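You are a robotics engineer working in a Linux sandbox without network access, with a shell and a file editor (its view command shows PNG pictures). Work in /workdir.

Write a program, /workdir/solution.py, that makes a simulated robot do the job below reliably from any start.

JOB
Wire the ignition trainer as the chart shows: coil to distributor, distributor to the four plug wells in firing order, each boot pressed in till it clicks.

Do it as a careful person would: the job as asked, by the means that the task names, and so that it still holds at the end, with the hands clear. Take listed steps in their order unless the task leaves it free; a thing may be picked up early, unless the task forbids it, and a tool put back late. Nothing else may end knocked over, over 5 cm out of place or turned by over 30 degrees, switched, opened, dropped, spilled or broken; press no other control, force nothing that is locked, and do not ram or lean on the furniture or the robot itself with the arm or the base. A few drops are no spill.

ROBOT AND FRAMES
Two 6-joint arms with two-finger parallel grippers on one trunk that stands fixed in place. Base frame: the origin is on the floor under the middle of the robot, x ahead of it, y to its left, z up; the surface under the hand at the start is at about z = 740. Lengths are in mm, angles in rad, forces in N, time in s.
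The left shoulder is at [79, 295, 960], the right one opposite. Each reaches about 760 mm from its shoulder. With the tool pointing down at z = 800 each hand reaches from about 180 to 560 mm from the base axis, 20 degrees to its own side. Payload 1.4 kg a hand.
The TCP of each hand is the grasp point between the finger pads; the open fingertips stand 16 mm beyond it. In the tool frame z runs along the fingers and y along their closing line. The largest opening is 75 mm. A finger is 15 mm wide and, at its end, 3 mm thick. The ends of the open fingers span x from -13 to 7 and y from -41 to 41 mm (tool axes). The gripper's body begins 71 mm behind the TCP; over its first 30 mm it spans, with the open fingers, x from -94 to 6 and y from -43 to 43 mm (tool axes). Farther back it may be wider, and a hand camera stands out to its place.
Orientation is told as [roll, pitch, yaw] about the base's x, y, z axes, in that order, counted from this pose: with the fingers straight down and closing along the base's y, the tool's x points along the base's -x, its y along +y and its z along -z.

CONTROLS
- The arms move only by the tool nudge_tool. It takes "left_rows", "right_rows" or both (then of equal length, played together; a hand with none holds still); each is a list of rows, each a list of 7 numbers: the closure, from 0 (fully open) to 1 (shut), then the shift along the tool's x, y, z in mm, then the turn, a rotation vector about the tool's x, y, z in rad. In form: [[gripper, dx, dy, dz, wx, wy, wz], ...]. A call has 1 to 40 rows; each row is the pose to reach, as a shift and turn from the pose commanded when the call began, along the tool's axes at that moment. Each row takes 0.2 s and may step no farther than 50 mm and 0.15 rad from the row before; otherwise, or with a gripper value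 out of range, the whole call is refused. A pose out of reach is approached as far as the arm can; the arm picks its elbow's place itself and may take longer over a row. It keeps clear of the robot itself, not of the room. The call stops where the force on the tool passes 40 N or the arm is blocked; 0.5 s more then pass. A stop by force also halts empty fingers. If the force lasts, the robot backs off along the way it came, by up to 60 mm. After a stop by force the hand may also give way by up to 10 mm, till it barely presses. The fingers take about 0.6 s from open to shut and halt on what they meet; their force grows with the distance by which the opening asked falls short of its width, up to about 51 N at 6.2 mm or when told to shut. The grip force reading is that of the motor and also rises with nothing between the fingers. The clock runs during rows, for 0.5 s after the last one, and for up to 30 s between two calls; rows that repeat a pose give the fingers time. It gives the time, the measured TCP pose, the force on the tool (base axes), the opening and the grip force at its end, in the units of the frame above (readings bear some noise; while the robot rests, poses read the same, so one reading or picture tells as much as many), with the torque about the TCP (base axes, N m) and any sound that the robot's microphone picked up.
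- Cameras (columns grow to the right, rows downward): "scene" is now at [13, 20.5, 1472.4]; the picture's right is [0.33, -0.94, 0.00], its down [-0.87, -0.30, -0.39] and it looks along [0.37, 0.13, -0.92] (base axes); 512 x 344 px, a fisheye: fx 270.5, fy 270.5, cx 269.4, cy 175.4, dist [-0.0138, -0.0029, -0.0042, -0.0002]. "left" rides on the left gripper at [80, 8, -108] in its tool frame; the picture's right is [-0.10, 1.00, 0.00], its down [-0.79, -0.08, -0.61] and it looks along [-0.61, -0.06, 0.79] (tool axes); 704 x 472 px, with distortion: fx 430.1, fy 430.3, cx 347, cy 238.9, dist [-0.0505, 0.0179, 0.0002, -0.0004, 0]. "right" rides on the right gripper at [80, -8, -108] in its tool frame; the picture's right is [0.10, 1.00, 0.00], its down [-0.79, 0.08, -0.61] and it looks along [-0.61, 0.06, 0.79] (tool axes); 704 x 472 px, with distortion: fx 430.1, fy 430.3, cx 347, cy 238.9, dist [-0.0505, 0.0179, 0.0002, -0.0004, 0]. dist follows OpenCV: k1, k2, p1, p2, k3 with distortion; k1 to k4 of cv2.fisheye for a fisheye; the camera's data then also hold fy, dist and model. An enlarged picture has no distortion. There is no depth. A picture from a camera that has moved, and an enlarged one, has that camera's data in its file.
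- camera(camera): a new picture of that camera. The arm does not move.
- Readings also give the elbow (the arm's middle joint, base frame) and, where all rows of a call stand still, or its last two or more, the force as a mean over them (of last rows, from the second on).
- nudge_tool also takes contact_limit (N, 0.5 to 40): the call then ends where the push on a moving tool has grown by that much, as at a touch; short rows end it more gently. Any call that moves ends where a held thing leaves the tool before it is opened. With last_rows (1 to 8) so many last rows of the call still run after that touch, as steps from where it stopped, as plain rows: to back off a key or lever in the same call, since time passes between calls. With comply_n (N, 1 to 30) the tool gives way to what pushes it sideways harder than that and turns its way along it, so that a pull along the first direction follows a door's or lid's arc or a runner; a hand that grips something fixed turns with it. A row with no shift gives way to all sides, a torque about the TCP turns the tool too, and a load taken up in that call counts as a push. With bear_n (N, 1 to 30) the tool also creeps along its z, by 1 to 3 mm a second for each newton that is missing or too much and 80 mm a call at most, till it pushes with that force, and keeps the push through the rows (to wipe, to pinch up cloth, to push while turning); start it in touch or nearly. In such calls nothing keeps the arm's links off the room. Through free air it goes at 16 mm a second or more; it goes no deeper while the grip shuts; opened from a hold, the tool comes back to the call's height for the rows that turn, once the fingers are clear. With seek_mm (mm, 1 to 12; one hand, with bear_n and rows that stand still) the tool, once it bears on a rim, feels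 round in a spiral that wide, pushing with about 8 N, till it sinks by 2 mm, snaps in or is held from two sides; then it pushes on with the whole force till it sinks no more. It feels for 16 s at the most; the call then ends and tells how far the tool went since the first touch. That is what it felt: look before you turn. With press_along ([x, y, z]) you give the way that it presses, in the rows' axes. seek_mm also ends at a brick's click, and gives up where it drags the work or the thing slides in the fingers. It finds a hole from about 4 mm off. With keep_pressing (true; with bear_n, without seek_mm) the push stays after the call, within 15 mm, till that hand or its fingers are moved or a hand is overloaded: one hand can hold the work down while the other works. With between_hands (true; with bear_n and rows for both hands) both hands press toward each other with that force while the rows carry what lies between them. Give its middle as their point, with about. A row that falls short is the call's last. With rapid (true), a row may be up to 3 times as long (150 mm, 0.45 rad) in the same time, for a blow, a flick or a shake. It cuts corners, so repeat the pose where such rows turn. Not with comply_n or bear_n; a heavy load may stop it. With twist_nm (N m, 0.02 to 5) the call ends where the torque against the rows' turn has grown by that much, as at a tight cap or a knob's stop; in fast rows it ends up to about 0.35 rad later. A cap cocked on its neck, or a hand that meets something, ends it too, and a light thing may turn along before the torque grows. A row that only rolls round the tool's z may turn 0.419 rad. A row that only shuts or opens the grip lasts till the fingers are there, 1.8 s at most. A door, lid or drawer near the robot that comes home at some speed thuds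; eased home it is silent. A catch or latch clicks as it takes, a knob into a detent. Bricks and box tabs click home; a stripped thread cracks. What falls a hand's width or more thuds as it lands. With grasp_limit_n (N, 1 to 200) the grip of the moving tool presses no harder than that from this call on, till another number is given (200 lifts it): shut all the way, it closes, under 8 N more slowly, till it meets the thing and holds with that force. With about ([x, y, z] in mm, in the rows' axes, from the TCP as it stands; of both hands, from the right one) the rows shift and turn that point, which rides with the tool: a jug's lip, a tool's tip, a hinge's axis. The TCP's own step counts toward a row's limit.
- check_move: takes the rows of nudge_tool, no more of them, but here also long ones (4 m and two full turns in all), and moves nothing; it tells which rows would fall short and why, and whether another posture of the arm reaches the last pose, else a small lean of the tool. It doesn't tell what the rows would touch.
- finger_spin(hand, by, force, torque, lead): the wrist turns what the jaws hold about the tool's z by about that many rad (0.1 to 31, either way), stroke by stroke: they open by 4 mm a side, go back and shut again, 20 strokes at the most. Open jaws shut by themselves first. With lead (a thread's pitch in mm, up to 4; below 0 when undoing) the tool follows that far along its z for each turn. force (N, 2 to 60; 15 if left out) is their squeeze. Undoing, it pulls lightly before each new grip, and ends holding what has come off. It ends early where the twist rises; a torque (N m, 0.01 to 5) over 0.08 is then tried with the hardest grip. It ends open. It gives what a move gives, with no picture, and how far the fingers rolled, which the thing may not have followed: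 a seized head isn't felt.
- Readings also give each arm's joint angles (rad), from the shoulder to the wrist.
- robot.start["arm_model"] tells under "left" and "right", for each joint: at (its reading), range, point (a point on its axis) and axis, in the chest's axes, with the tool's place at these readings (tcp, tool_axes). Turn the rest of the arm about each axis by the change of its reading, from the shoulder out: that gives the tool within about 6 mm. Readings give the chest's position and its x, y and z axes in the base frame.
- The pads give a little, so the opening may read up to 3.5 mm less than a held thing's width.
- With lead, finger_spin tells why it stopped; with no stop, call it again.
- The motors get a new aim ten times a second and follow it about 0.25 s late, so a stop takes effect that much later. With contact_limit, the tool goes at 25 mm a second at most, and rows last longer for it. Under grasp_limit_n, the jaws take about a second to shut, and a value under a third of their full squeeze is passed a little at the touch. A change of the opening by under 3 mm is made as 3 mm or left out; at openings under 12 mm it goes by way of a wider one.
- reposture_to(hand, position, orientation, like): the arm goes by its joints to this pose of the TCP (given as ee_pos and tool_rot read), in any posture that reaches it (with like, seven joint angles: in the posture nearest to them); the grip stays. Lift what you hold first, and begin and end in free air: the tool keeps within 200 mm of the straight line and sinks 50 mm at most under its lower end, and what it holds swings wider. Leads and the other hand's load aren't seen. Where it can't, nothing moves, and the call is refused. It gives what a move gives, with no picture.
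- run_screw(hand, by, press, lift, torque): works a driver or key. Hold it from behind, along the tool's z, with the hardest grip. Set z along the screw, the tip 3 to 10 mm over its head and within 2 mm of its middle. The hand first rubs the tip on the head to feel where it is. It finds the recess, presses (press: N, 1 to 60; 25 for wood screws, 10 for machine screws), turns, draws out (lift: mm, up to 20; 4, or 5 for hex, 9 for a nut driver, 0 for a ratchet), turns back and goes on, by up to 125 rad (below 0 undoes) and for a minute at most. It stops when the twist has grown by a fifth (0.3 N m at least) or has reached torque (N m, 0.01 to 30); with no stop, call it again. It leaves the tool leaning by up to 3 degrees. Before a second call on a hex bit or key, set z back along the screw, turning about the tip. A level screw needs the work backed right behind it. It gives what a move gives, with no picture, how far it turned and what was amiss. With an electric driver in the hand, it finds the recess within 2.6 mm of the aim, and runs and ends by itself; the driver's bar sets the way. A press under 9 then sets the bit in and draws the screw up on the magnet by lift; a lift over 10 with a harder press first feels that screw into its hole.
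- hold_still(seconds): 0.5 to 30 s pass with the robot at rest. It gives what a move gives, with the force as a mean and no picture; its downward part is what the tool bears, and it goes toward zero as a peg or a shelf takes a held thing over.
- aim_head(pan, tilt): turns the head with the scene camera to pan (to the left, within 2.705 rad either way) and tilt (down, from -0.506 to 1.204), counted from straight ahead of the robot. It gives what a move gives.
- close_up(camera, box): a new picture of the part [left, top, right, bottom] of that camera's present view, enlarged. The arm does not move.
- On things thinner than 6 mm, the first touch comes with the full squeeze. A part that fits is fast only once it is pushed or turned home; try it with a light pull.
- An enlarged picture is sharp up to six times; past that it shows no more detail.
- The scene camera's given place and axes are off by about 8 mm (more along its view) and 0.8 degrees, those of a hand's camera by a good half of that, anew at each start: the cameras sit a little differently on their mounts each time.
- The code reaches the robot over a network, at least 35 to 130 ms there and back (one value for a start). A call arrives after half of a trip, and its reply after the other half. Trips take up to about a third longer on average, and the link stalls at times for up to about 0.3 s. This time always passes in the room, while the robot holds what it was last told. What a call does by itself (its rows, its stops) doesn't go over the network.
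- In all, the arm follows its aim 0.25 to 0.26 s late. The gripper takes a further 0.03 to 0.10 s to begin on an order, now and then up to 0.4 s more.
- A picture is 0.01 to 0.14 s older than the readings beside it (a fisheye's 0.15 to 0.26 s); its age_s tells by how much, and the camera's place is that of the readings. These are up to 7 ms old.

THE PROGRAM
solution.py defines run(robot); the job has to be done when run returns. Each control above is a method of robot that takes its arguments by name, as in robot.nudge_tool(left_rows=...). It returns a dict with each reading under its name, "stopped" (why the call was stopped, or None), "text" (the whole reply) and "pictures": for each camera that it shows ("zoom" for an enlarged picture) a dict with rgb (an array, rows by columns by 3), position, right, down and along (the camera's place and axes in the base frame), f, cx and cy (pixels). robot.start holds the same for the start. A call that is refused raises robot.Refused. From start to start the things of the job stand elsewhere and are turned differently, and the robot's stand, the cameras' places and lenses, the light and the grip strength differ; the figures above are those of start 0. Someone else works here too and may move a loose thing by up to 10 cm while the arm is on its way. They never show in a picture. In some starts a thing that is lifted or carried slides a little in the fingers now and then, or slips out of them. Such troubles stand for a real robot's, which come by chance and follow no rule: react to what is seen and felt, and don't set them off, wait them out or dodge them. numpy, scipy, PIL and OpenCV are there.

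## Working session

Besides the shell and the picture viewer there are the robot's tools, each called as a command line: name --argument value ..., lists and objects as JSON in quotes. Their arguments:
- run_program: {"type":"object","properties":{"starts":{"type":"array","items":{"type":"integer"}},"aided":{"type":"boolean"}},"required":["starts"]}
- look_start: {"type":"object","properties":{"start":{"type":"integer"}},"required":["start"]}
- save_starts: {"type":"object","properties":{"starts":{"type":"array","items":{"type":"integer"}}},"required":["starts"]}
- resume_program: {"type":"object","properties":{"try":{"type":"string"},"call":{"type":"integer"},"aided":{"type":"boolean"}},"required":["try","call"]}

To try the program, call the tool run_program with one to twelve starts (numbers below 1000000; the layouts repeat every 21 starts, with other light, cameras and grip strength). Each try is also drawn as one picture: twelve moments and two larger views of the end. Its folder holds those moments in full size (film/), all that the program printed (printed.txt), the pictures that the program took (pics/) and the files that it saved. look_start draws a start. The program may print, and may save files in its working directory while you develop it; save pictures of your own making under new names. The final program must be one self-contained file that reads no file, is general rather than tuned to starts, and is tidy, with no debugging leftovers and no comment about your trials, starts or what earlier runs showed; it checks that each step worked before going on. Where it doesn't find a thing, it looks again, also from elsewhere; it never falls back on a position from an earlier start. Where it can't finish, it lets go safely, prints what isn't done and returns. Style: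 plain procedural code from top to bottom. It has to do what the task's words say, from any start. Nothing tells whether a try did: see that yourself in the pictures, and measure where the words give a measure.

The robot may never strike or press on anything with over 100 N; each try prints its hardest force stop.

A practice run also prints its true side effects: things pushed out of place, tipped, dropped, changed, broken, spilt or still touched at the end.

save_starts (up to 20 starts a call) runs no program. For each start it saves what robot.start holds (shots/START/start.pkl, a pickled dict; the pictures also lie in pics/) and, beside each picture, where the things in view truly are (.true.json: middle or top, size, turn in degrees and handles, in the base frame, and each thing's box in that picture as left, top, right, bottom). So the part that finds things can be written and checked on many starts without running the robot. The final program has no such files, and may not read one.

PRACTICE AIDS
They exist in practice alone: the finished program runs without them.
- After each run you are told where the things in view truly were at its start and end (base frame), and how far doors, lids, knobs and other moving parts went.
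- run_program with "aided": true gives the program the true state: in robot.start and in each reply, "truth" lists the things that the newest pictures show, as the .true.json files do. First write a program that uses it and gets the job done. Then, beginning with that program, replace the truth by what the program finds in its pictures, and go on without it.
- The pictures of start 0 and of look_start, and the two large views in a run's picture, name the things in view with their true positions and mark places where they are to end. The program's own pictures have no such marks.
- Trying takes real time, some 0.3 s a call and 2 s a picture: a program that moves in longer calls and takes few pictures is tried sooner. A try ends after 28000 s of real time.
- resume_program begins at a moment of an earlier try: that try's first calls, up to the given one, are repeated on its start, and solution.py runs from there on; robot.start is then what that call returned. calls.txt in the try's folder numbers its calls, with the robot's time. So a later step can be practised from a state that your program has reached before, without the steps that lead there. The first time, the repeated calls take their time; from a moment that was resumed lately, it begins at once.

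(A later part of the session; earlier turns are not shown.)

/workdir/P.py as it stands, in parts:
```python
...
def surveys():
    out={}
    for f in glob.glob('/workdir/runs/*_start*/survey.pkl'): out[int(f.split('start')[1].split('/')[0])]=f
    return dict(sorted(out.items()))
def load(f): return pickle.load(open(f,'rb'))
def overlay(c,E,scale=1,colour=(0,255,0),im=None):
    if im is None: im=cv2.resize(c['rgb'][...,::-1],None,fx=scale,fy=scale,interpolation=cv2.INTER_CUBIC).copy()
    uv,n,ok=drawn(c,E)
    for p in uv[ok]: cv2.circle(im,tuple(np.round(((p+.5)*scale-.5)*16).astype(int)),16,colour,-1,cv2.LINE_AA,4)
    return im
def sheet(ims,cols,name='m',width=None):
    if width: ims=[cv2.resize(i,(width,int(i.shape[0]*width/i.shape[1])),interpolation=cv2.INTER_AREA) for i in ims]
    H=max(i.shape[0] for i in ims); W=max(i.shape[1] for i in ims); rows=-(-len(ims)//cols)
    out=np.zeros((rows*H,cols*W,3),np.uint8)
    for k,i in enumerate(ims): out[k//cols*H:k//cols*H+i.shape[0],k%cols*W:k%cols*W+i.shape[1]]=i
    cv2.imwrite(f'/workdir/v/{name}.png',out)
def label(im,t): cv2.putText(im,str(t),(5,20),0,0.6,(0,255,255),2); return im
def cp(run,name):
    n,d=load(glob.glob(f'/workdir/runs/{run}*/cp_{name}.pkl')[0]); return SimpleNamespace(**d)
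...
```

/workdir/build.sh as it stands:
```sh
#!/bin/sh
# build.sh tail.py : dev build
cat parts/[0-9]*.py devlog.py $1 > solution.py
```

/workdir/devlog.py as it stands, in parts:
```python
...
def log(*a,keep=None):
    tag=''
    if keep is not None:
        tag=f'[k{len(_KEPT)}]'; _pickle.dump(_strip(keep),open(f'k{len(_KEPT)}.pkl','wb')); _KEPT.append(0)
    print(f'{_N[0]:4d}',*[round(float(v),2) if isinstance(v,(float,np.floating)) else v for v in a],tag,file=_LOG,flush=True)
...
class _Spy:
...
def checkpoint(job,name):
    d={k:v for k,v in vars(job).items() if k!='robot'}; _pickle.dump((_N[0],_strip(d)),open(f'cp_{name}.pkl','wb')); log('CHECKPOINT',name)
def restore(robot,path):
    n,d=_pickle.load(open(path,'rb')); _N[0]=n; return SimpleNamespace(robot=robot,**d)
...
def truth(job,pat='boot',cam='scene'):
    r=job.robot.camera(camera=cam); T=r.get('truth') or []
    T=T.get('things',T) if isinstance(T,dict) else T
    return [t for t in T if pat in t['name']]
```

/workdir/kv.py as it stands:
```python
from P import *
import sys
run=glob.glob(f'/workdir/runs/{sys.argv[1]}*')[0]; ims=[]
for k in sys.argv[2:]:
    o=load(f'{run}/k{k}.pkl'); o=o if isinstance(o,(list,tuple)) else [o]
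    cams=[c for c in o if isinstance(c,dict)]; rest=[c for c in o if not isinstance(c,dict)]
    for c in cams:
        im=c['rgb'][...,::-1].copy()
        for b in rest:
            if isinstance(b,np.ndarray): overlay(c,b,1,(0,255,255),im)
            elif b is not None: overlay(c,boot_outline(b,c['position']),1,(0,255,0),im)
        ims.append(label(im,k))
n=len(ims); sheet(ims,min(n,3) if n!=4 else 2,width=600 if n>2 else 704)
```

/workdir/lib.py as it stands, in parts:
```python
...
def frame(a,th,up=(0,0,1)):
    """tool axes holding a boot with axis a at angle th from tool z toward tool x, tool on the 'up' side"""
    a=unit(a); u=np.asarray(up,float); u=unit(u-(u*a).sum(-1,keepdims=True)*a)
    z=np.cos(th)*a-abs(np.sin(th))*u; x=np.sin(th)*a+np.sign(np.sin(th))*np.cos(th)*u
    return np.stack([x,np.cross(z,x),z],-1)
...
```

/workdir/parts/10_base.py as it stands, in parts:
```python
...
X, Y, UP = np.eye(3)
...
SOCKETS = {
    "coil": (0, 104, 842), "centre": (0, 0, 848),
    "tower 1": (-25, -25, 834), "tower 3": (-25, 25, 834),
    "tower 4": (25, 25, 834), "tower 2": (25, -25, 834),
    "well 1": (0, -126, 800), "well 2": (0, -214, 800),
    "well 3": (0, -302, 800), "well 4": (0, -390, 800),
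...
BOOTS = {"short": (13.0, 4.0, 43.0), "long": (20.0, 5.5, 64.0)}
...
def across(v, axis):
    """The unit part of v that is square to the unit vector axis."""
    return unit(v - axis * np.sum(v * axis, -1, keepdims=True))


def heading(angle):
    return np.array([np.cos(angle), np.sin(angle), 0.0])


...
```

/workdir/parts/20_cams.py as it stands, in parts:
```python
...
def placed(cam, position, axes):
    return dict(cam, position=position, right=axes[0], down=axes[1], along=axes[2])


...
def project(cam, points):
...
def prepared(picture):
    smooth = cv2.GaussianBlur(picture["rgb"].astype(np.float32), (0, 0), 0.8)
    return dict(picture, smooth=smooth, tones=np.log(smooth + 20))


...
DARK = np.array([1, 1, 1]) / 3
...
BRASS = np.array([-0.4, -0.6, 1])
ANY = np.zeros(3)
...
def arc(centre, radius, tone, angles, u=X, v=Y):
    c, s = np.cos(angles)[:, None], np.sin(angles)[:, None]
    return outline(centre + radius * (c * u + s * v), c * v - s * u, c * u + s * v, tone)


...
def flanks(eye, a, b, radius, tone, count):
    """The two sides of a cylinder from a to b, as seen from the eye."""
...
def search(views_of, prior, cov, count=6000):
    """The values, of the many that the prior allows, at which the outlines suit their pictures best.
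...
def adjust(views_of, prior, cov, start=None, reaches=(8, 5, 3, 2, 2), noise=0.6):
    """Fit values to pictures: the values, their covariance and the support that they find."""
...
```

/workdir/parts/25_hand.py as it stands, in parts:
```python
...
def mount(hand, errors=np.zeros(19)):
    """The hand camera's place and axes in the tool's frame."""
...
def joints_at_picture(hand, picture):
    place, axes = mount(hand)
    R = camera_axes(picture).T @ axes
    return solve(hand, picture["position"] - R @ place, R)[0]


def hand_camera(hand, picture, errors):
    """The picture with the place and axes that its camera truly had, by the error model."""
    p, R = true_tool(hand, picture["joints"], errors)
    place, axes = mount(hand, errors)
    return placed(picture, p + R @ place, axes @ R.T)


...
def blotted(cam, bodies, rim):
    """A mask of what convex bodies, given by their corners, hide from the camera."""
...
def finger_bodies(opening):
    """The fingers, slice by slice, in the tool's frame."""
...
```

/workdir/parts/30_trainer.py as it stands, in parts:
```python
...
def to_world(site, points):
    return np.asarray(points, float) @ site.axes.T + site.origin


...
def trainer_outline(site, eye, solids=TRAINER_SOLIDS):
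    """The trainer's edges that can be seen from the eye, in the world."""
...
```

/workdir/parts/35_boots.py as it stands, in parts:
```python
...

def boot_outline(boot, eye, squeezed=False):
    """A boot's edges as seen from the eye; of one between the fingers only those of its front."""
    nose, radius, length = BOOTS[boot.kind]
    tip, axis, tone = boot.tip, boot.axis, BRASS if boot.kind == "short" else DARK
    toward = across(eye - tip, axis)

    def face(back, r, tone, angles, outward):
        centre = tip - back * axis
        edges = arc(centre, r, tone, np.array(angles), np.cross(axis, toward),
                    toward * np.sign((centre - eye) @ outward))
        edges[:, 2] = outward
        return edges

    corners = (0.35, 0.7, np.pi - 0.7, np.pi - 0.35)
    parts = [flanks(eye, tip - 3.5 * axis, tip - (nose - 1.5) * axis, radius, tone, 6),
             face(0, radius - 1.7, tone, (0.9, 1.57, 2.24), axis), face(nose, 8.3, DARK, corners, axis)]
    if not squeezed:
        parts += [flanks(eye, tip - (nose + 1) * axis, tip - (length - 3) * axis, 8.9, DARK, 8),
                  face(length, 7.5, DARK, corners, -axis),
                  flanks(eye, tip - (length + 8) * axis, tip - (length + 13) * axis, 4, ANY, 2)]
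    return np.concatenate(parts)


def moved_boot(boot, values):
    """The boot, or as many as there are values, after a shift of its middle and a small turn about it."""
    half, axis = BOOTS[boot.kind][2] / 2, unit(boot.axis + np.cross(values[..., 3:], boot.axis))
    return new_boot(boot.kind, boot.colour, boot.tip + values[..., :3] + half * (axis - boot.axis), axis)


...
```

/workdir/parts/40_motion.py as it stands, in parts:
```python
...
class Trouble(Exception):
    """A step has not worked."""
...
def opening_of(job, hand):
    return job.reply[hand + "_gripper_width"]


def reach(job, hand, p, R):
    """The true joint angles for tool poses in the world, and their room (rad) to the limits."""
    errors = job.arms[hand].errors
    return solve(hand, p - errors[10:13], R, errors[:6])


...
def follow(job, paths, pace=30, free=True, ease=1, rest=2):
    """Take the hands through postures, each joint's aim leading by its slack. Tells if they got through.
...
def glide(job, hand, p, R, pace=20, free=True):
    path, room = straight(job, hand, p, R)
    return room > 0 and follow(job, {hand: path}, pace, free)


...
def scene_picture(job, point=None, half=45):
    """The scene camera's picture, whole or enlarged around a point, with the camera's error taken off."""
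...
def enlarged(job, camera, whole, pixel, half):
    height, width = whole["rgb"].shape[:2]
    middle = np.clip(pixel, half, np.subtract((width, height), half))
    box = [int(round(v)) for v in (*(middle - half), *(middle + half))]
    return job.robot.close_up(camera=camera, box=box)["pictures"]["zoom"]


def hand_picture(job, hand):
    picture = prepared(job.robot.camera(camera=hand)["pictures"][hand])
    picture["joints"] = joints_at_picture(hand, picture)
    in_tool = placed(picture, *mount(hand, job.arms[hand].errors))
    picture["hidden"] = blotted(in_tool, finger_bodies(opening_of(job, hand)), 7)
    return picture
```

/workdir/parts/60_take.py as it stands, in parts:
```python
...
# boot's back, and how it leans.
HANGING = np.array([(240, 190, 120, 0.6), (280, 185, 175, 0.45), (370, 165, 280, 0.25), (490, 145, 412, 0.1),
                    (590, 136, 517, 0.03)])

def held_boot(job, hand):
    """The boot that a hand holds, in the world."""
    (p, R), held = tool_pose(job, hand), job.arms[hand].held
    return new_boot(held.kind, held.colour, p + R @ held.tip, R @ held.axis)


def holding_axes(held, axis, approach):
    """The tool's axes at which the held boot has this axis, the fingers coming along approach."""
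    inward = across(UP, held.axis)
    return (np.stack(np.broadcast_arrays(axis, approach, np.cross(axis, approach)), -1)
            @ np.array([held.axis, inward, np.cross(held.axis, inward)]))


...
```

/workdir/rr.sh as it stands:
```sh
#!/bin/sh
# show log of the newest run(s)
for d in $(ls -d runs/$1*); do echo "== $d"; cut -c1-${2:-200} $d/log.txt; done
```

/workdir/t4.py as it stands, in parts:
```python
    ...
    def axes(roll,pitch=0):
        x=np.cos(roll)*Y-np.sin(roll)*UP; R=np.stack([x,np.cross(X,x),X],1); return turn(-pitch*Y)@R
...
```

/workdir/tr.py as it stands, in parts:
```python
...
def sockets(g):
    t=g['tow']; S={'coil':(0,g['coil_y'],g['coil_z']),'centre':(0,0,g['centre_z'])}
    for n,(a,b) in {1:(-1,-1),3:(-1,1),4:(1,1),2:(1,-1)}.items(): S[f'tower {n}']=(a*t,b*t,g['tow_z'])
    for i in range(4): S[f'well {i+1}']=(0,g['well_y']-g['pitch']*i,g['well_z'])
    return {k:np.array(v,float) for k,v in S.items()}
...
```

```bash
cd /workdir && ./rr.sh 022
```

```text
== runs/022_start0
  37 survey ['l0.9:11.0', 'l0.9:20.9', 's0.9:21.0', 'l0.9:31.0', 's0.9:31.0', 'l0.9:40.9', 's0.8:d1.0', 's0.8:d1.0', 's0.8:41.0', 's0.8:11.0'] [k0]
  40 lying left 0.96 [-1.61  1.86  0.18] [-0.18  0.98 -0.01] [-0.18  0.98  0.  ] [k1]
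  43 at grip [ 1.18 -0.63 -3.23] [-0. -0.  0.] 
  44 opening 10.5 50.8 
  45 hoist 0.28 [319.42 451.42 992.29] [0.07 1.   0.  ] [ 0.5   0.1  -0.86] 
  46 hoist 0.14 [372.85 195.16 993.55] [0.27 0.96 0.  ] [ 0.14  0.03 -0.99] 
  51 coil lead back [370.77 183.91 990.07] axis [ 0.24  0.87 -0.43] [('s', [371.0, 200.0, 981.0], 66), ('s', [315.0, -15.0, 845.0], 29)] 
  52 spot 0.97 [ 1.36 -2.61 -7.24] [-0.12 -0.52 -0.84] [k2]
  54 spot 0.84 [ 3.57  0.27 -3.05] [-0.16 -0.48 -0.86] [k3]
  54 hanging 4.69 130.5 
  56 spot 0.95 [0.76 2.11 0.97] [-0.15 -0.48 -0.86] [k4]
  56 hanging 2.53 131.9 
  58 spot 0.85 [-0.28 -1.44 -1.84] [-0.15 -0.47 -0.87] [k5]
  58 hanging 2.33 136.2 
  60 spot 0.94 [0.24 1.33 1.83] [-0.15 -0.48 -0.86] [k6]
  60 hanging 2.26 137.6 
  60 final 0.93 [324.93  -0.92 861.17] [-0.13 -0.46 -0.88] 
  62 at grip [0.71 1.13 0.43] [-0.01 -0.    0.  ] 
  63 opening 10.2 50.9 
  64 [k7]
  64 CHECKPOINT bothd 
  76 survey ['l0.9:11.0', 's0.9:21.0', 'l0.9:20.9', 's0.9:31.0', 'l0.9:31.0', 's0.8:d1.0', 'l0.9:40.9', 's0.8:d1.0', 's0.8:41.0', 's0.8:11.0'] [k8]
  79 lying right 0.97 [-1.56 -1.67  1.89] [ 0.04 -1.   -0.02] [ 0.04 -1.    0.  ] [k9]
  81 at grip [ 0.45  0.16 -1.66] [ 0. -0.  0.] 
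  82 opening 10.5 50.8 
  83 hoist 0.28 [ 320.77 -456.65 1040.72] [ 0.07 -1.    0.  ] [ 0.5  -0.1  -0.86] 
  84 hoist 0.19 [ 373.49 -200.28 1041.52] [ 0.27 -0.96  0.  ] [ 0.27 -0.02 -0.96] 
  89 lead 1 back [ 369.59 -178.93 1044.02] axis [ 0.24 -0.87 -0.43] [('s', [319.0, 10.0, 836.0], 18), ('l', [371.0, -208.0, 1028.0], 69)] 
  90 spot 1.0 [  4.14   1.36 -14.3 ] [-0.07  0.37 -0.93] [k10]
  92 spot 0.96 [0.96 0.82 0.91] [-0.07  0.27 -0.96] [k11]
  92 hanging 3.46 223.1 
  94 spot 0.98 [-0.19  0.36  0.15] [-0.06  0.26 -0.96] [k12]
  94 hanging 0.3 224.6 
  96 spot 0.96 [-0.    0.15  0.12] [-0.06  0.26 -0.96] [k13]
  96 hanging 0.12 226.0 
  96 final 0.95 [325.29   2.14 856.67] [-0.07  0.28 -0.96] 
  98 at grip [ 1.52 -1.53 -1.15] [0. 0. 0.] 
  99 opening 10.5 50.9 
 100 [k14]
 100 CHECKPOINT both1 
 112 survey ['l0.9:11.0', 's0.9:21.0', 'l0.9:20.9', 'l0.9:31.0', 's0.9:31.0', 's0.8:d1.0', 'l0.9:40.9', 's0.8:d1.0', 's0.8:41.0', 's0.6:11.0'] [k15]
 115 lying right 0.98 [-0.74 -0.59  1.43] [ 0.01 -1.   -0.02] [ 0.02 -1.    0.  ] [k16]
 117 at grip [ 0.64 -0.98 -2.03] [ 0. -0. -0.] 
 118 opening 10.5 50.7 
 119 hoist 0.33 [ 318.25 -436.62 1145.42] [ 0.07 -1.    0.  ] [ 0.6  -0.13 -0.79] 
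 120 hoist 0.32 [ 365.17 -181.26 1145.42] [ 0.27 -0.96  0.  ] [ 0.62 -0.01 -0.79] 
 125 lead 2 back [ 363.79 -159.46 1148.17] axis [ 0.23 -0.87 -0.43] [('s', [317.0, 15.0, 843.0], 7), ('l', [365.0, -186.0, 1133.0], 65)] 
 126 spot 1.0 [ 0.57  6.63 -6.68] [-0.    0.28 -0.96] [k17]
 128 spot 0.97 [1.25 5.02 1.83] [-0.04  0.14 -0.99] [k18]
 128 hanging 0.93 313.5 
 130 spot 0.94 [-1.27  1.5   0.43] [ 0.    0.1  -0.99] [k19]
 130 hanging 0.48 315.0 
 130 final 0.95 [321.19  12.29 865.32] [-0.01  0.12 -0.99] 
 133 at grip [ 1.93  0.31 -0.13] [-0.    0.01  0.  ] 
 134 opening 10.5 51.2 
 135 [k20]
 135 CHECKPOINT both2 
 147 survey ['l0.9:11.0', 'l1.0:40.8', 'l0.9:30.8', 'l0.9:20.7', 's0.8:d1.0', 's0.6:d1.0', 's0.7:11.0', 's0.9:30.9', 's0.8:41.0', 's0.8:20.9'] [k21]
 150 lying left 0.57 [-2.64  8.4  -0.86] [-0.09  1.   -0.  ] [-0.09  1.   -0.  ] [k22]
 152 at grip [  2.09   0.02 -11.61] [0.   0.01 0.01] 
 153 opening 10.5 51.0 
 154 hoist 0.46 [ 336.28  401.51 1284.69] [0.27 0.96 0.  ] [ 0.86  0.09 -0.5 ] 
 156 hoist 0.55 [ 344.69  149.8  1280.41] [0.27 0.96 0.  ] [ 0.94  0.18 -0.27] 
 161 lead 3 back [ 359.46  137.16 1277.37] axis [ 0.24  0.87 -0.42] [('s', [373.0, 127.0, 763.0], 93), ('s', [353.0, 145.0, 1271.0], 65), ('l', [323.0, -13.0, 828.0], 2)] 
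 162 spot 1.0 [  5.43  -9.87 -10.59] [ 0.04 -0.01 -1.  ] [k23]
 164 spot 0.91 [ 0.37 -2.42  1.58] [ 0.02  0.01 -1.  ] [k24]
 164 hanging 2.01 405.4 
 166 spot 0.89 [-0.13 -0.29  0.03] [ 0.02  0.01 -1.  ] [k25]
 166 hanging 0.25 406.8 
 166 final 0.89 [325.3  -13.22 860.98] [ 0.03  0.03 -1.  ] 
 169 at grip [ 0.79 -0.11  0.15] [0. 0. 0.] 
 170 opening 10.5 50.9 
 171 [k26]
 171 CHECKPOINT both3 
```

```bash
cd /workdir; ls -l --time-style=full-iso runs/022_start0/k0.pkl runs/022_start0/k26.pkl runs/022_start0/log.txt solution.py | cut -c30-; python - <<'E'
from P import *
d=load(surveys()[0]); 
for c in [d['scene']]+d['trainer'][:2]: print({k:(np.round(v,3) if not isinstance(v,str) else v) for k,v in c.items() if k!='rgb'})
E
python - <<'E'
s=open('/workdir/parts/60_take.py').read()
s=s.replace('''HANGING = np.array([(240, 190, 120, 0.6), (280, 185, 175, 0.45), (370, 165, 280, 0.25), (490, 145, 412, 0.1),
                    (590, 136, 517, 0.03)])''','''HANGING = np.array([(240, 190, 127, 0.5), (280, 187, 186, 0.3), (370, 175, 286, 0.12), (490, 155, 419, 0.03),
                    (590, 140, 520, 0.0)])''')
open('/workdir/parts/60_take.py','w').write(s)
E
sed -n '/def pushed/,/^def /p' dev.py | head -20
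```

```text
480 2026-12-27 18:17:08.916465020 +0000 runs/022_start0/k0.pkl
984 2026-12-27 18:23:43.618538450 +0000 runs/022_start0/k26.pkl
310 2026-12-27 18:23:43.620258712 +0000 runs/022_start0/log.txt
958 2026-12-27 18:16:14.282075087 +0000 solution.py
{'position': array([  21.9,    0.1, 1476.8]), 'right': array([ 0., -1.,  0.]), 'down': array([-0.89, -0.  , -0.45]), 'along': array([ 0.45,  0.  , -0.89]), 'f': np.float64(270.5), 'cx': np.float64(269.4), 'cy': np.float64(175.4), 'fy': np.float64(270.5), 'dist': array([-0.01, -0.  , -0.  , -0.  ]), 'model': 'fisheye', 'age_s': np.float64(0.228)}
{'position': array([  21.9,    0.1, 1476.8]), 'right': array([ 0., -1.,  0.]), 'down': array([-0.89, -0.  , -0.45]), 'along': array([ 0.45,  0.  , -0.89]), 'f': np.float64(1376.9), 'cx': np.float64(641.8), 'cy': np.float64(370.6), 'age_s': np.float64(0.232)}
{'position': array([  21.9,    0.1, 1476.8]), 'right': array([ 0., -1.,  0.]), 'down': array([-0.89, -0.  , -0.45]), 'along': array([ 0.45,  0.  , -0.89]), 'f': np.float64(1489.2), 'cx': np.float64(298.7), 'cy': np.float64(379.2), 'age_s': np.float64(0.225)}
def pushed(h,p,R,F,tip=np.zeros(3)):
    q=ik(h,p,R)[0]; J=jac(h,q); tau=(J[:3].T@F+J[3:].T@np.cross(tip,F))/1000
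    return chain(h,q+tau/STIFF)[:2]
```

```bash
cd /workdir && python - <<'E'
s=open('parts/40_motion.py').read()
a=s.index("def hand_picture")
s=s[:a]+'''def hand_picture(job, hand, around=None):
    """A hand camera's picture, whole or enlarged around a point in the tool's frame."""
    arm = job.arms[hand]
    if around is None:
        arm.view = picture = job.robot.camera(camera=hand)["pictures"][hand]
    else:
        picture = enlarged(job, hand, arm.view, project(placed(arm.view, *mount(hand, arm.errors)), around), (105, 70))
    picture = prepared(picture)
    picture["joints"] = joints_at_picture(hand, picture)
    in_tool = placed(picture, *mount(hand, arm.errors))
    picture["hidden"] = blotted(in_tool, finger_bodies(opening_of(job, hand)), 7)
    return picture
'''
open('parts/40_motion.py','w').write(s)
E
cat > parts/70_plug.py <<'E'


# ---------------------------------------------------------------- plugging in

# For each socket, in the trainer's frame: the azimuth from which the hand gets at it between the
# other boots, and from how far (mm) it comes in that way.
WAYS_IN = {"coil": (-0.7, 0), "centre": (0.8, 0), "tower 1": (-0.45, 25), "tower 3": (-0.5, 40),
           "tower 4": (-0.7, 95), "tower 2": (0.65, 130),
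           "well 1": (0.9, 25), "well 2": (0.9, 70), "well 3": (0.7, 40), "well 4": (0.5, 40)}
HOVER = 9.0


def mouth_of(job, socket):
    return to_world(job.site, SOCKETS[socket])


def plug_pose(job, hand, socket, up, back=0.0, near=0.0):
    """The tool's pose with the boot upright: above the socket, back along the way in, and toward the robot."""
    held, way = job.arms[hand].held, heading(WAYS_IN[socket][0] + job.site.yaw)
    R = holding_axes(held, -UP, way)
    return mouth_of(job, socket) + up * UP - back * way - near * job.site.axes[:, 0] - R @ held.tip, R


def carry(job, sockets):
    """Bring a lead that both hands hold, as an arch, to where the ways into its sockets begin."""
    paths = {}
    for hand, socket in sockets.items():
        back = WAYS_IN[socket][1]
        stops = [plug_pose(job, hand, socket, 55, back, max(110 - back, 20)), plug_pose(job, hand, socket, 28, back)]
        log(hand, [reach(job, hand, *stop)[1] for stop in stops])
        paths[hand] = [reach(job, hand, *stop)[0] for stop in stops]
    for k in range(2):
        if not follow(job, {hand: path[k:k + 1] for hand, path in paths.items()}, 20, ease=4):
            raise Trouble("the arms were stopped while carrying a lead")
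E
cat > t6.py <<'E'

def main(robot):
    robot=_Spy(robot); job=restore(robot,'/workdir/runs/022_start0/cp_bothd.pkl'); job.reply=robot.start
    carry(job,{'left':'coil','right':'centre'}); checkpoint(job,'ready')
    log(keep=scene_picture(job,mouth_of(job,'centre')+50*UP,70))
    for hand,socket in (('left','coil'),('right','centre')):
        glide(job,hand,*plug_pose(job,hand,socket,HOVER)); job.reply=robot.hold_still(seconds=.5)
        held=job.arms[hand].held; log(opening_of(job,hand),held.tip,held.axis)
        cams=[hand_camera(hand,hand_picture(job,hand,a),job.arms[hand].errors) for a in (None,held.tip)]
        log([t['centre']+[t['tilt']] for t in truth(job) if t['centre'][2]>770],keep=cams+[held_boot(job,hand),trainer_outline(job.site,cams[0]['position'])])
    checkpoint(job,'hover')
E
./build.sh t6.py
```

```text
(no output)
```

resume_program --try "022_start0" --call 34 --aided true

```text
start 0: the program ran to its end; ended at 76 s after 1 calls; force stops 0; side effects: none; picture: runs/023_start0/film.png
truly, at the start (base frame, mm): blue coil lead middle [303.0, 210.0, 745.0]; short boot middle [275.0, 355.0, 749.0], turned 11.0 degrees; short boot middle [331.0, 65.0, 749.0], turned -170.0 degrees; shortest red lead middle [343.0, -200.0, 745.0]; short boot middle [338.0, -33.0, 749.0], turned 3.0 degrees; long boot middle [350.0, -378.0, 749.0], turned -178.0 degrees; short red lead middle [272.0, 0.0, 747.0]; short boot middle [202.0, 198.0, 749.0], turned 13.0 degrees; long boot middle [298.0, -220.0, 749.0], turned -180.0 degrees; long red lead middle [251.0, -10.0, 744.0]; short boot middle [246.0, 262.0, 749.0], turned 2.0 degrees; long boot middle [255.0, -293.0, 749.0], turned -179.0 degrees; longest red lead middle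 [216.0, 82.0, 744.0]; short boot middle [220.0, 404.0, 749.0], turned 144.0 degrees; long boot middle [212.0, -251.0, 749.0], turned -1.0 degrees; wiring chart middle [676.0, 24.0, 873.0], turned -102.0 degrees
truly, at the end (base frame, mm): blue coil lead middle [303.0, 210.0, 745.0]; short boot middle [275.0, 355.0, 749.0], turned 11.0 degrees; short boot middle [331.0, 65.0, 749.0], turned -170.0 degrees; shortest red lead middle [343.0, -200.0, 745.0]; short boot middle [338.0, -33.0, 749.0], turned 3.0 degrees; long boot middle [350.0, -378.0, 749.0], turned -178.0 degrees; short red lead middle [272.0, 0.0, 747.0]; short boot middle [202.0, 198.0, 749.0], turned 13.0 degrees; long boot middle [298.0, -220.0, 749.0], turned -180.0 degrees; long red lead middle [251.0, -10.0, 744.0]; short boot middle [246.0, 262.0, 749.0], turned 2.0 degrees; long boot middle [255.0, -293.0, 749.0], turned -179.0 degrees; longest red lead middle [216.0, 82.0, 744.0]; short boot middle [220.0, 404.0, 749.0], turned 144.0 degrees; long boot middle [212.0, -251.0, 749.0], turned -1.0 degrees; thermostat carton middle [275.0, 685.0, 754.0], turned -84.0 degrees
EXCEPTION
```

```bash
cd /workdir && ./rr.sh 023; sed -n '1,2p;30,36p;62,66p' runs/022_start0/calls.txt
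```

```text
== runs/023_start0
  64 left [np.float64(0.4252424990692273), np.float64(0.6788178462605804)] 
  64 right [np.float64(1.021569502197938), np.float64(0.7192174468939978)] 
  65 'right':'centre'}); checkpoint(job,'ready')
    ~~~~~^^^^^^^^^^^^^^^^^^^^^^^^^^^^^^^^^^^^^^
  File "solution.py", line 1267, in carry
    if not follow(job, {hand: path[k:k + 1] for hand, path in paths.items()}, 20, ease=4):
           ~~~~~~^^^^^^^^^^^^^^^^^^^^^^^^^^^^^^^^^^^^^^^^^^^^^^^^^^^^^^^^^^^^^^^^^^^^^^^^
  File "solution.py", line 747, in follow
    done = send(job, aims)
  File "solution.py", line 696, in send
    job.reply = job.robot.nudge_tool(**rows, **options)
                ~~~~~~~~~~~~~~~~~~~~^^^^^^^^^^^^^^^^^^^
  File "solution.py", line 1289, in f
    _N[0]+=1; r=getattr(s._r,n)(**k)
                ~~~~~~~~~~~~~~~^^^^^
           ~~~~~~~~~~~~^^
Refused: row 1 steps farther than a row can; nothing moved
 
1 3.9 s nudge_tool
2 8.8 s nudge_tool
30 72.1 s nudge_tool
31 73.7 s nudge_tool
32 75.3 s nudge_tool
33 75.3 s camera
34 75.4 s close_up
35 75.5 s close_up
36 75.5 s close_up
62 142.2 s nudge_tool
63 144.0 s nudge_tool
64 144.0 s camera
65 145.6 s nudge_tool
66 147.8 s nudge_tool
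```

resume_program --try "022_start0" --call 64 --aided true

```text
start 0: the program ran to its end; ended at 159 s after 13 calls; force stops 0; side effects: ig coil a is still touched; ig coil b is still touched; picture: runs/024_start0/film.png
truly, at the start (base frame, mm): blue coil lead middle [303.0, 210.0, 745.0]; short boot middle [275.0, 355.0, 749.0], turned 11.0 degrees; short boot middle [331.0, 65.0, 749.0], turned -170.0 degrees; shortest red lead middle [343.0, -200.0, 745.0]; short boot middle [338.0, -33.0, 749.0], turned 3.0 degrees; long boot middle [350.0, -378.0, 749.0], turned -178.0 degrees; short red lead middle [272.0, 0.0, 747.0]; short boot middle [202.0, 198.0, 749.0], turned 13.0 degrees; long boot middle [298.0, -220.0, 749.0], turned -180.0 degrees; long red lead middle [251.0, -10.0, 744.0]; short boot middle [246.0, 262.0, 749.0], turned 2.0 degrees; long boot middle [255.0, -293.0, 749.0], turned -179.0 degrees; longest red lead middle [216.0, 82.0, 744.0]; short boot middle [220.0, 404.0, 749.0], turned 144.0 degrees; long boot middle [212.0, -251.0, 749.0], turned -1.0 degrees; wiring chart middle [676.0, 24.0, 873.0], turned -102.0 degrees
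truly, at the end (base frame, mm): blue coil lead middle [455.0, 229.0, 950.0]; short boot middle [443.0, 280.0, 871.0], turned -25.0 degrees; short boot middle [455.0, 181.0, 865.0], turned -126.0 degrees; shortest red lead middle [343.0, -200.0, 745.0]; short boot middle [338.0, -33.0, 749.0], turned 3.0 degrees; short red lead middle [272.0, 0.0, 747.0]; short boot middle [202.0, 198.0, 749.0], turned 13.0 degrees; long boot middle [298.0, -220.0, 749.0], turned -180.0 degrees; long red lead middle [251.0, -10.0, 744.0]; short boot middle [246.0, 262.0, 749.0], turned 2.0 degrees; longest red lead middle [216.0, 82.0, 744.0]; short boot middle [220.0, 404.0, 749.0], turned 144.0 degrees; long boot middle [212.0, -251.0, 749.0], turned -1.0 degrees; wiring chart middle [676.0, 24.0, 873.0], turned -102.0 degrees; idler pulley middle [475.0, 685.0, 752.0], turned -90.0 degrees; oil seal carton middle [375.0, 682.0, 749.0], turned -95.0 degrees
```

```bash
cd /workdir && ./rr.sh 024 260; python kv.py 024 0 1 2
```

```text
== runs/024_start0
  64 left [np.float64(0.4252424990692273), np.float64(0.6788178462605804)] 
  64 right [np.float64(1.021569502197938), np.float64(0.7192174468939978)] 
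  66 CHECKPOINT ready 
  67 [k0]
  69 16.3 [24.92  0.   24.08] [ 0.87 -0.    0.49] 
  72 [[443.0, 280.0, 870.0, 9], [456.0, 179.0, 885.0, 2]] [k1]
  74 15.3 [25.33 -0.   20.47] [ 0.87 -0.    0.5 ] 
  77 [[443.0, 280.0, 871.0, 9], [455.0, 181.0, 865.0, 2]] [k2]
  77 CHECKPOINT hover 
```

View /workdir/v/m.png

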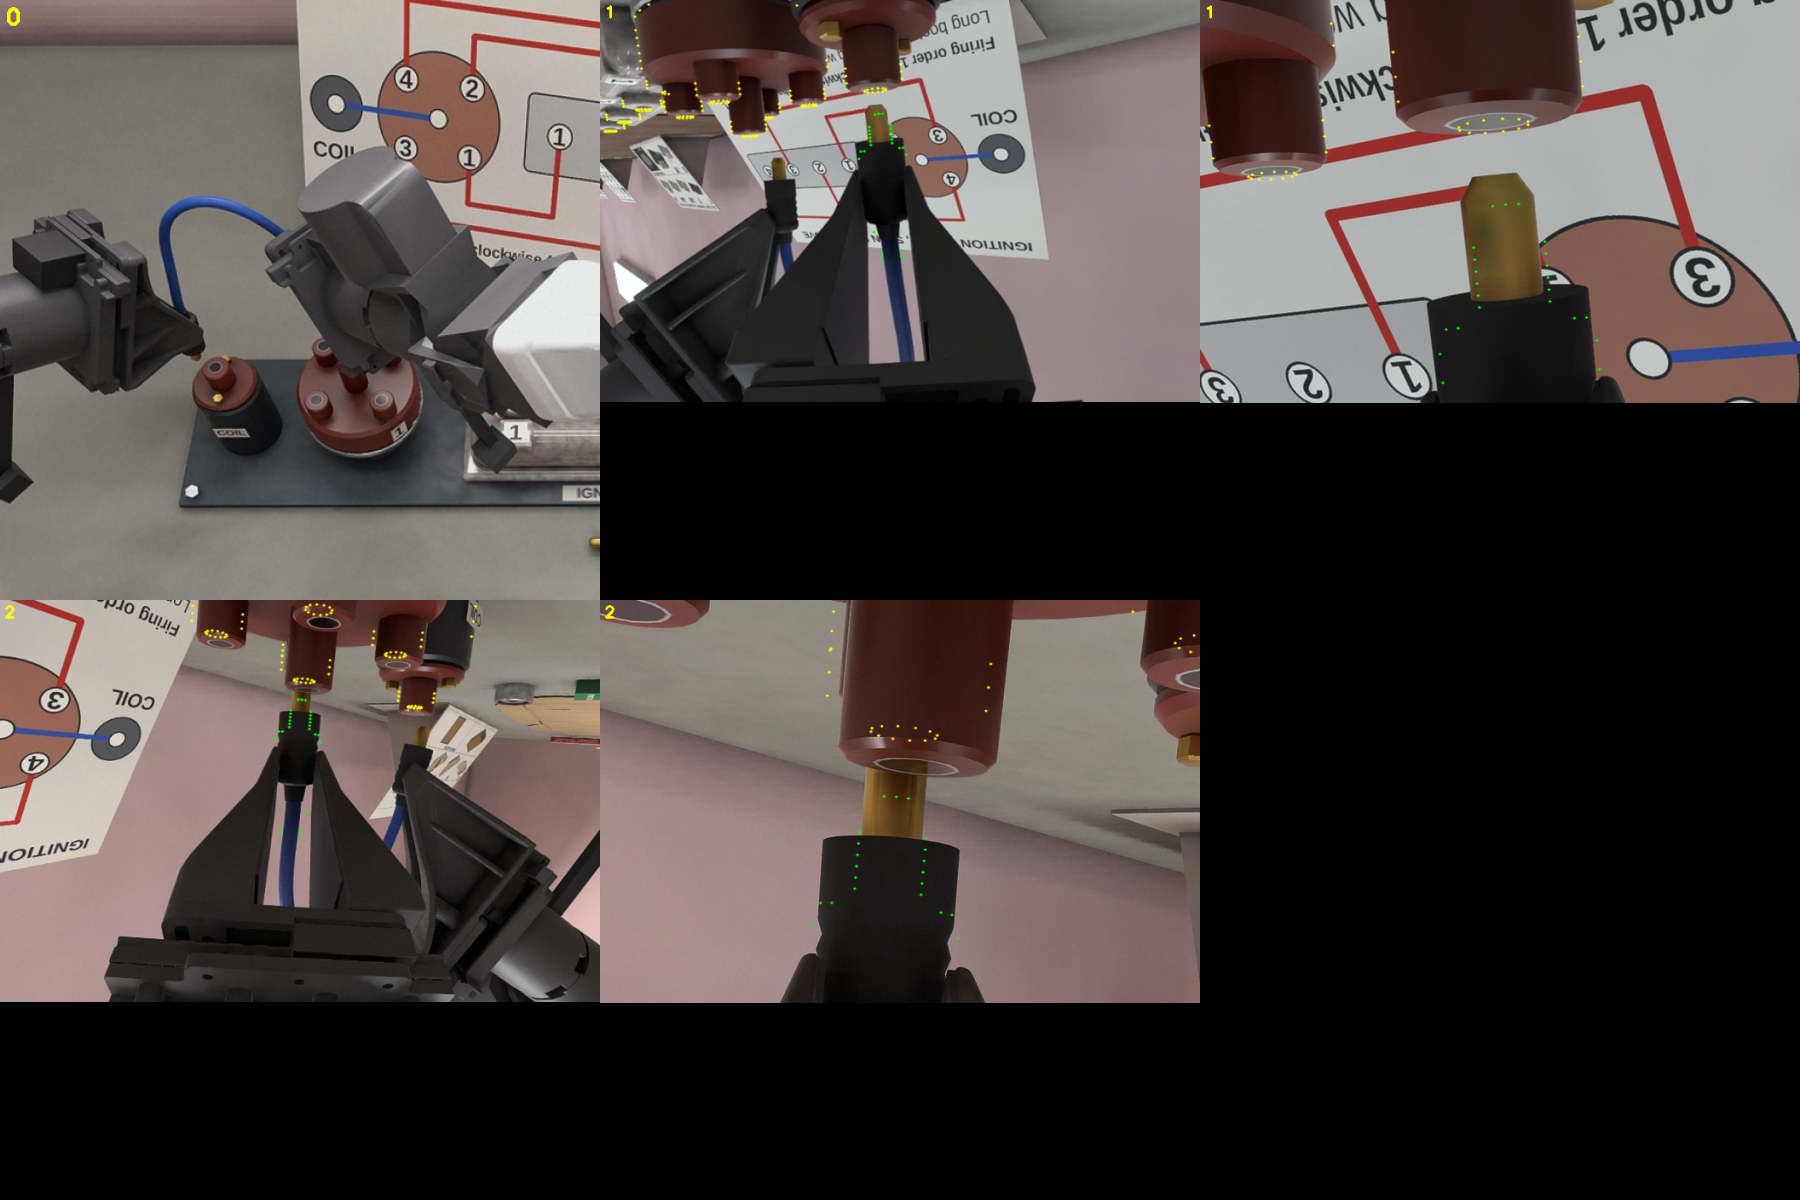

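```bash
cd /workdir && python - <<'E'
from P import *
ims=[]
for k in (1,7,14,20,26):
    o=load(f'runs/022_start0/k{k}.pkl'); c=o[0] if isinstance(o,(list,tuple)) else o
    im=c['rgb'][...,::-1].copy()
    if k==1: overlay(c,boot_outline(o[1],c['position']),1,(0,255,0),im)
    ims.append(label(im[:330,190:520].copy(),k))
o=load('runs/022_start0/k6.pkl'); ims.insert(1,label(overlay(o[0],boot_outline(o[1],o[0]['position']))[:330,190:520].copy(),6))
sheet(ims,6)
E
```

```text
(no output)
```

View /workdir/v/m.png

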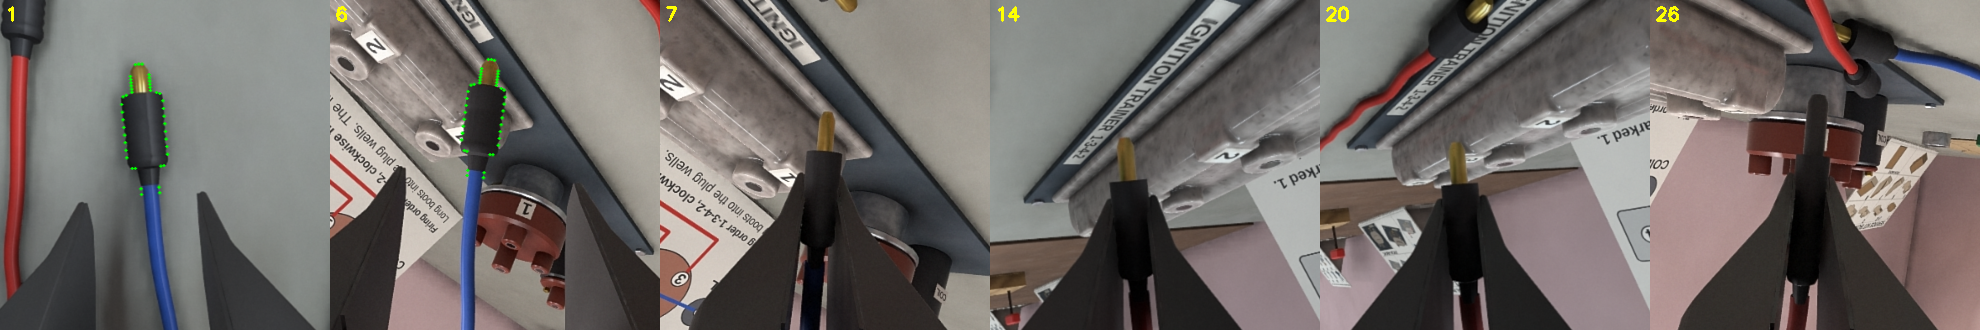

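```bash
cd /workdir && python - <<'E'
s=open('parts/35_boots.py').read()
a=s.index("def boot_outline"); b=s.index("def moved_boot")
s=s[:a]+'''def boot_outline(boot, eye, shown=99.0):
    """A boot's edges as seen from the eye, as far back as it is shown behind its nose."""
    def face(back, r, tone, angles, outward):
        centre = tip - back * axis
        edges = arc(centre, r, tone, np.array(angles), side, toward * np.sign((centre - eye) @ outward))
        edges[:, 2] = outward
        return edges

    nose, radius, length = BOOTS[boot.kind]
    tip, axis, tone = boot.tip, boot.axis, BRASS if boot.kind == "short" else DARK
    toward = across(eye - tip, axis)
    side, corners = np.cross(axis, toward), np.r_[0.3:1.0:3j, np.pi - 1.0:np.pi - 0.3:3j]
    parts = [flanks(eye, tip - 3.5 * axis, tip - (nose - 1.5) * axis, radius, tone, 6),
             flanks(eye, tip - (nose + 1) * axis, tip - min(length - 3, nose + shown) * axis, 8.95, DARK, 8),
             face(0, radius - 1.7, tone, np.r_[0.8:2.34:4j], axis), face(nose, 8.9, DARK, corners, axis)]
    if shown > length:
        parts += [face(length, 7.5, DARK, corners[[1, 4]], -axis),
                  flanks(eye, tip - (length + 8) * axis, tip - (length + 13) * axis, 4, ANY, 2)]
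    return np.concatenate(parts)


'''+s[b:]+'''

def fit_held(cams, boot, opening, spread):
    """Fit a held boot to pictures, all in the tool's frame; the fingers squeeze it narrow."""
    def views_of(values):
        moved = moved_boot(boot, np.r_[values[:3] @ axes, values[3:] @ axes[1:]])
        edges = boot_outline(moved, cams[0]["position"], 9)
        edges[:, 0, 1] += (edges[:, 0, 1] - moved.tip[1]) * (min(opening + 1.6, 18) / 18 - 1)
        return [(cam, edges) for cam in cams]

    axes, cov = np.array([boot.axis, Y, np.cross(boot.axis, Y)]), np.diag(spread) ** 2
    values, _, fit = adjust(views_of, np.zeros(5), cov, search(views_of, np.zeros(5), cov)[0], (6, 4, 3, 2), 0.7)
    boot = moved_boot(boot, np.r_[values[:3] @ axes, values[3:] @ axes[1:]])
    boot.merit = fit
    return boot
'''
open('parts/35_boots.py','w').write(s)
E
cat > s16.py <<'E'
from P import *
job=cp('024','hover'); ims=[]
for hand,k in (('left',1),('right',2)):
    o=load(f'runs/024_start0/k{k}.pkl'); arm=job.arms[hand]; cams=[placed(prepared(c),*mount(hand,arm.errors)) for c in o[:2]]
    op={'left':16.3,'right':15.3}[hand]
    for use in (cams[:1],cams[1:],cams):
        b=fit_held(use,arm.held,op,np.array([6,1.5,4,.15,.05])); print(hand,b.tip,np.degrees(np.arctan2(b.axis[0],b.axis[2])).round(1),b.axis[1].round(3),round(b.merit,2),arm.held.tip)
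    ims.append(overlay(cams[1],boot_outline(b,cams[1]['position'],9)))
for name,hand,k in (('d','right',7),('1','left',14),('2','left',20),('3','right',26)):
    job=cp('022','both'+name); arm=job.arms[hand]; cam=placed(prepared(load(f'runs/022_start0/k{k}.pkl')),*mount(hand,arm.errors))
    b=fit_held([cam],arm.held,opening_of(job,hand),np.array([6,1.5,4,.15,.05])); print(hand,b.tip,np.degrees(np.arctan2(b.axis[0],b.axis[2])).round(1),b.axis[1].round(3),round(b.merit,2),arm.held.tip)
sheet(ims,2)
E
python s16.py
```

```text
left [27.61 -0.51 25.6 ] 58.2 -0.017 1.0 [24.92  0.   24.08]
left [28.   -0.36 24.38] 56.7 -0.023 0.95 [24.92  0.   24.08]
left [27.93 -0.41 24.58] 56.9 -0.024 0.99 [24.92  0.   24.08]
right [29.8  -0.7  29.54] 57.1 -0.013 0.87 [25.33 -0.   20.47]
right [30.56 -0.64 28.17] 58.8 -0.012 0.85 [25.33 -0.   20.47]
right [30.48 -0.68 28.32] 58.7 -0.014 0.87 [25.33 -0.   20.47]
right [28.28  0.32 18.81] 60.0 -0.001 0.94 [25.33 -0.   20.47]
left [23.25 -0.68 24.13] 58.5 -0.015 0.79 [24.5   0.   22.08]
left [22.1  -0.37 23.46] 60.4 -0.003 0.88 [23.89 -0.   21.28]
right [28.35  0.77 33.48] 53.1 0.019 0.57 [32.99  0.   25.32]
```

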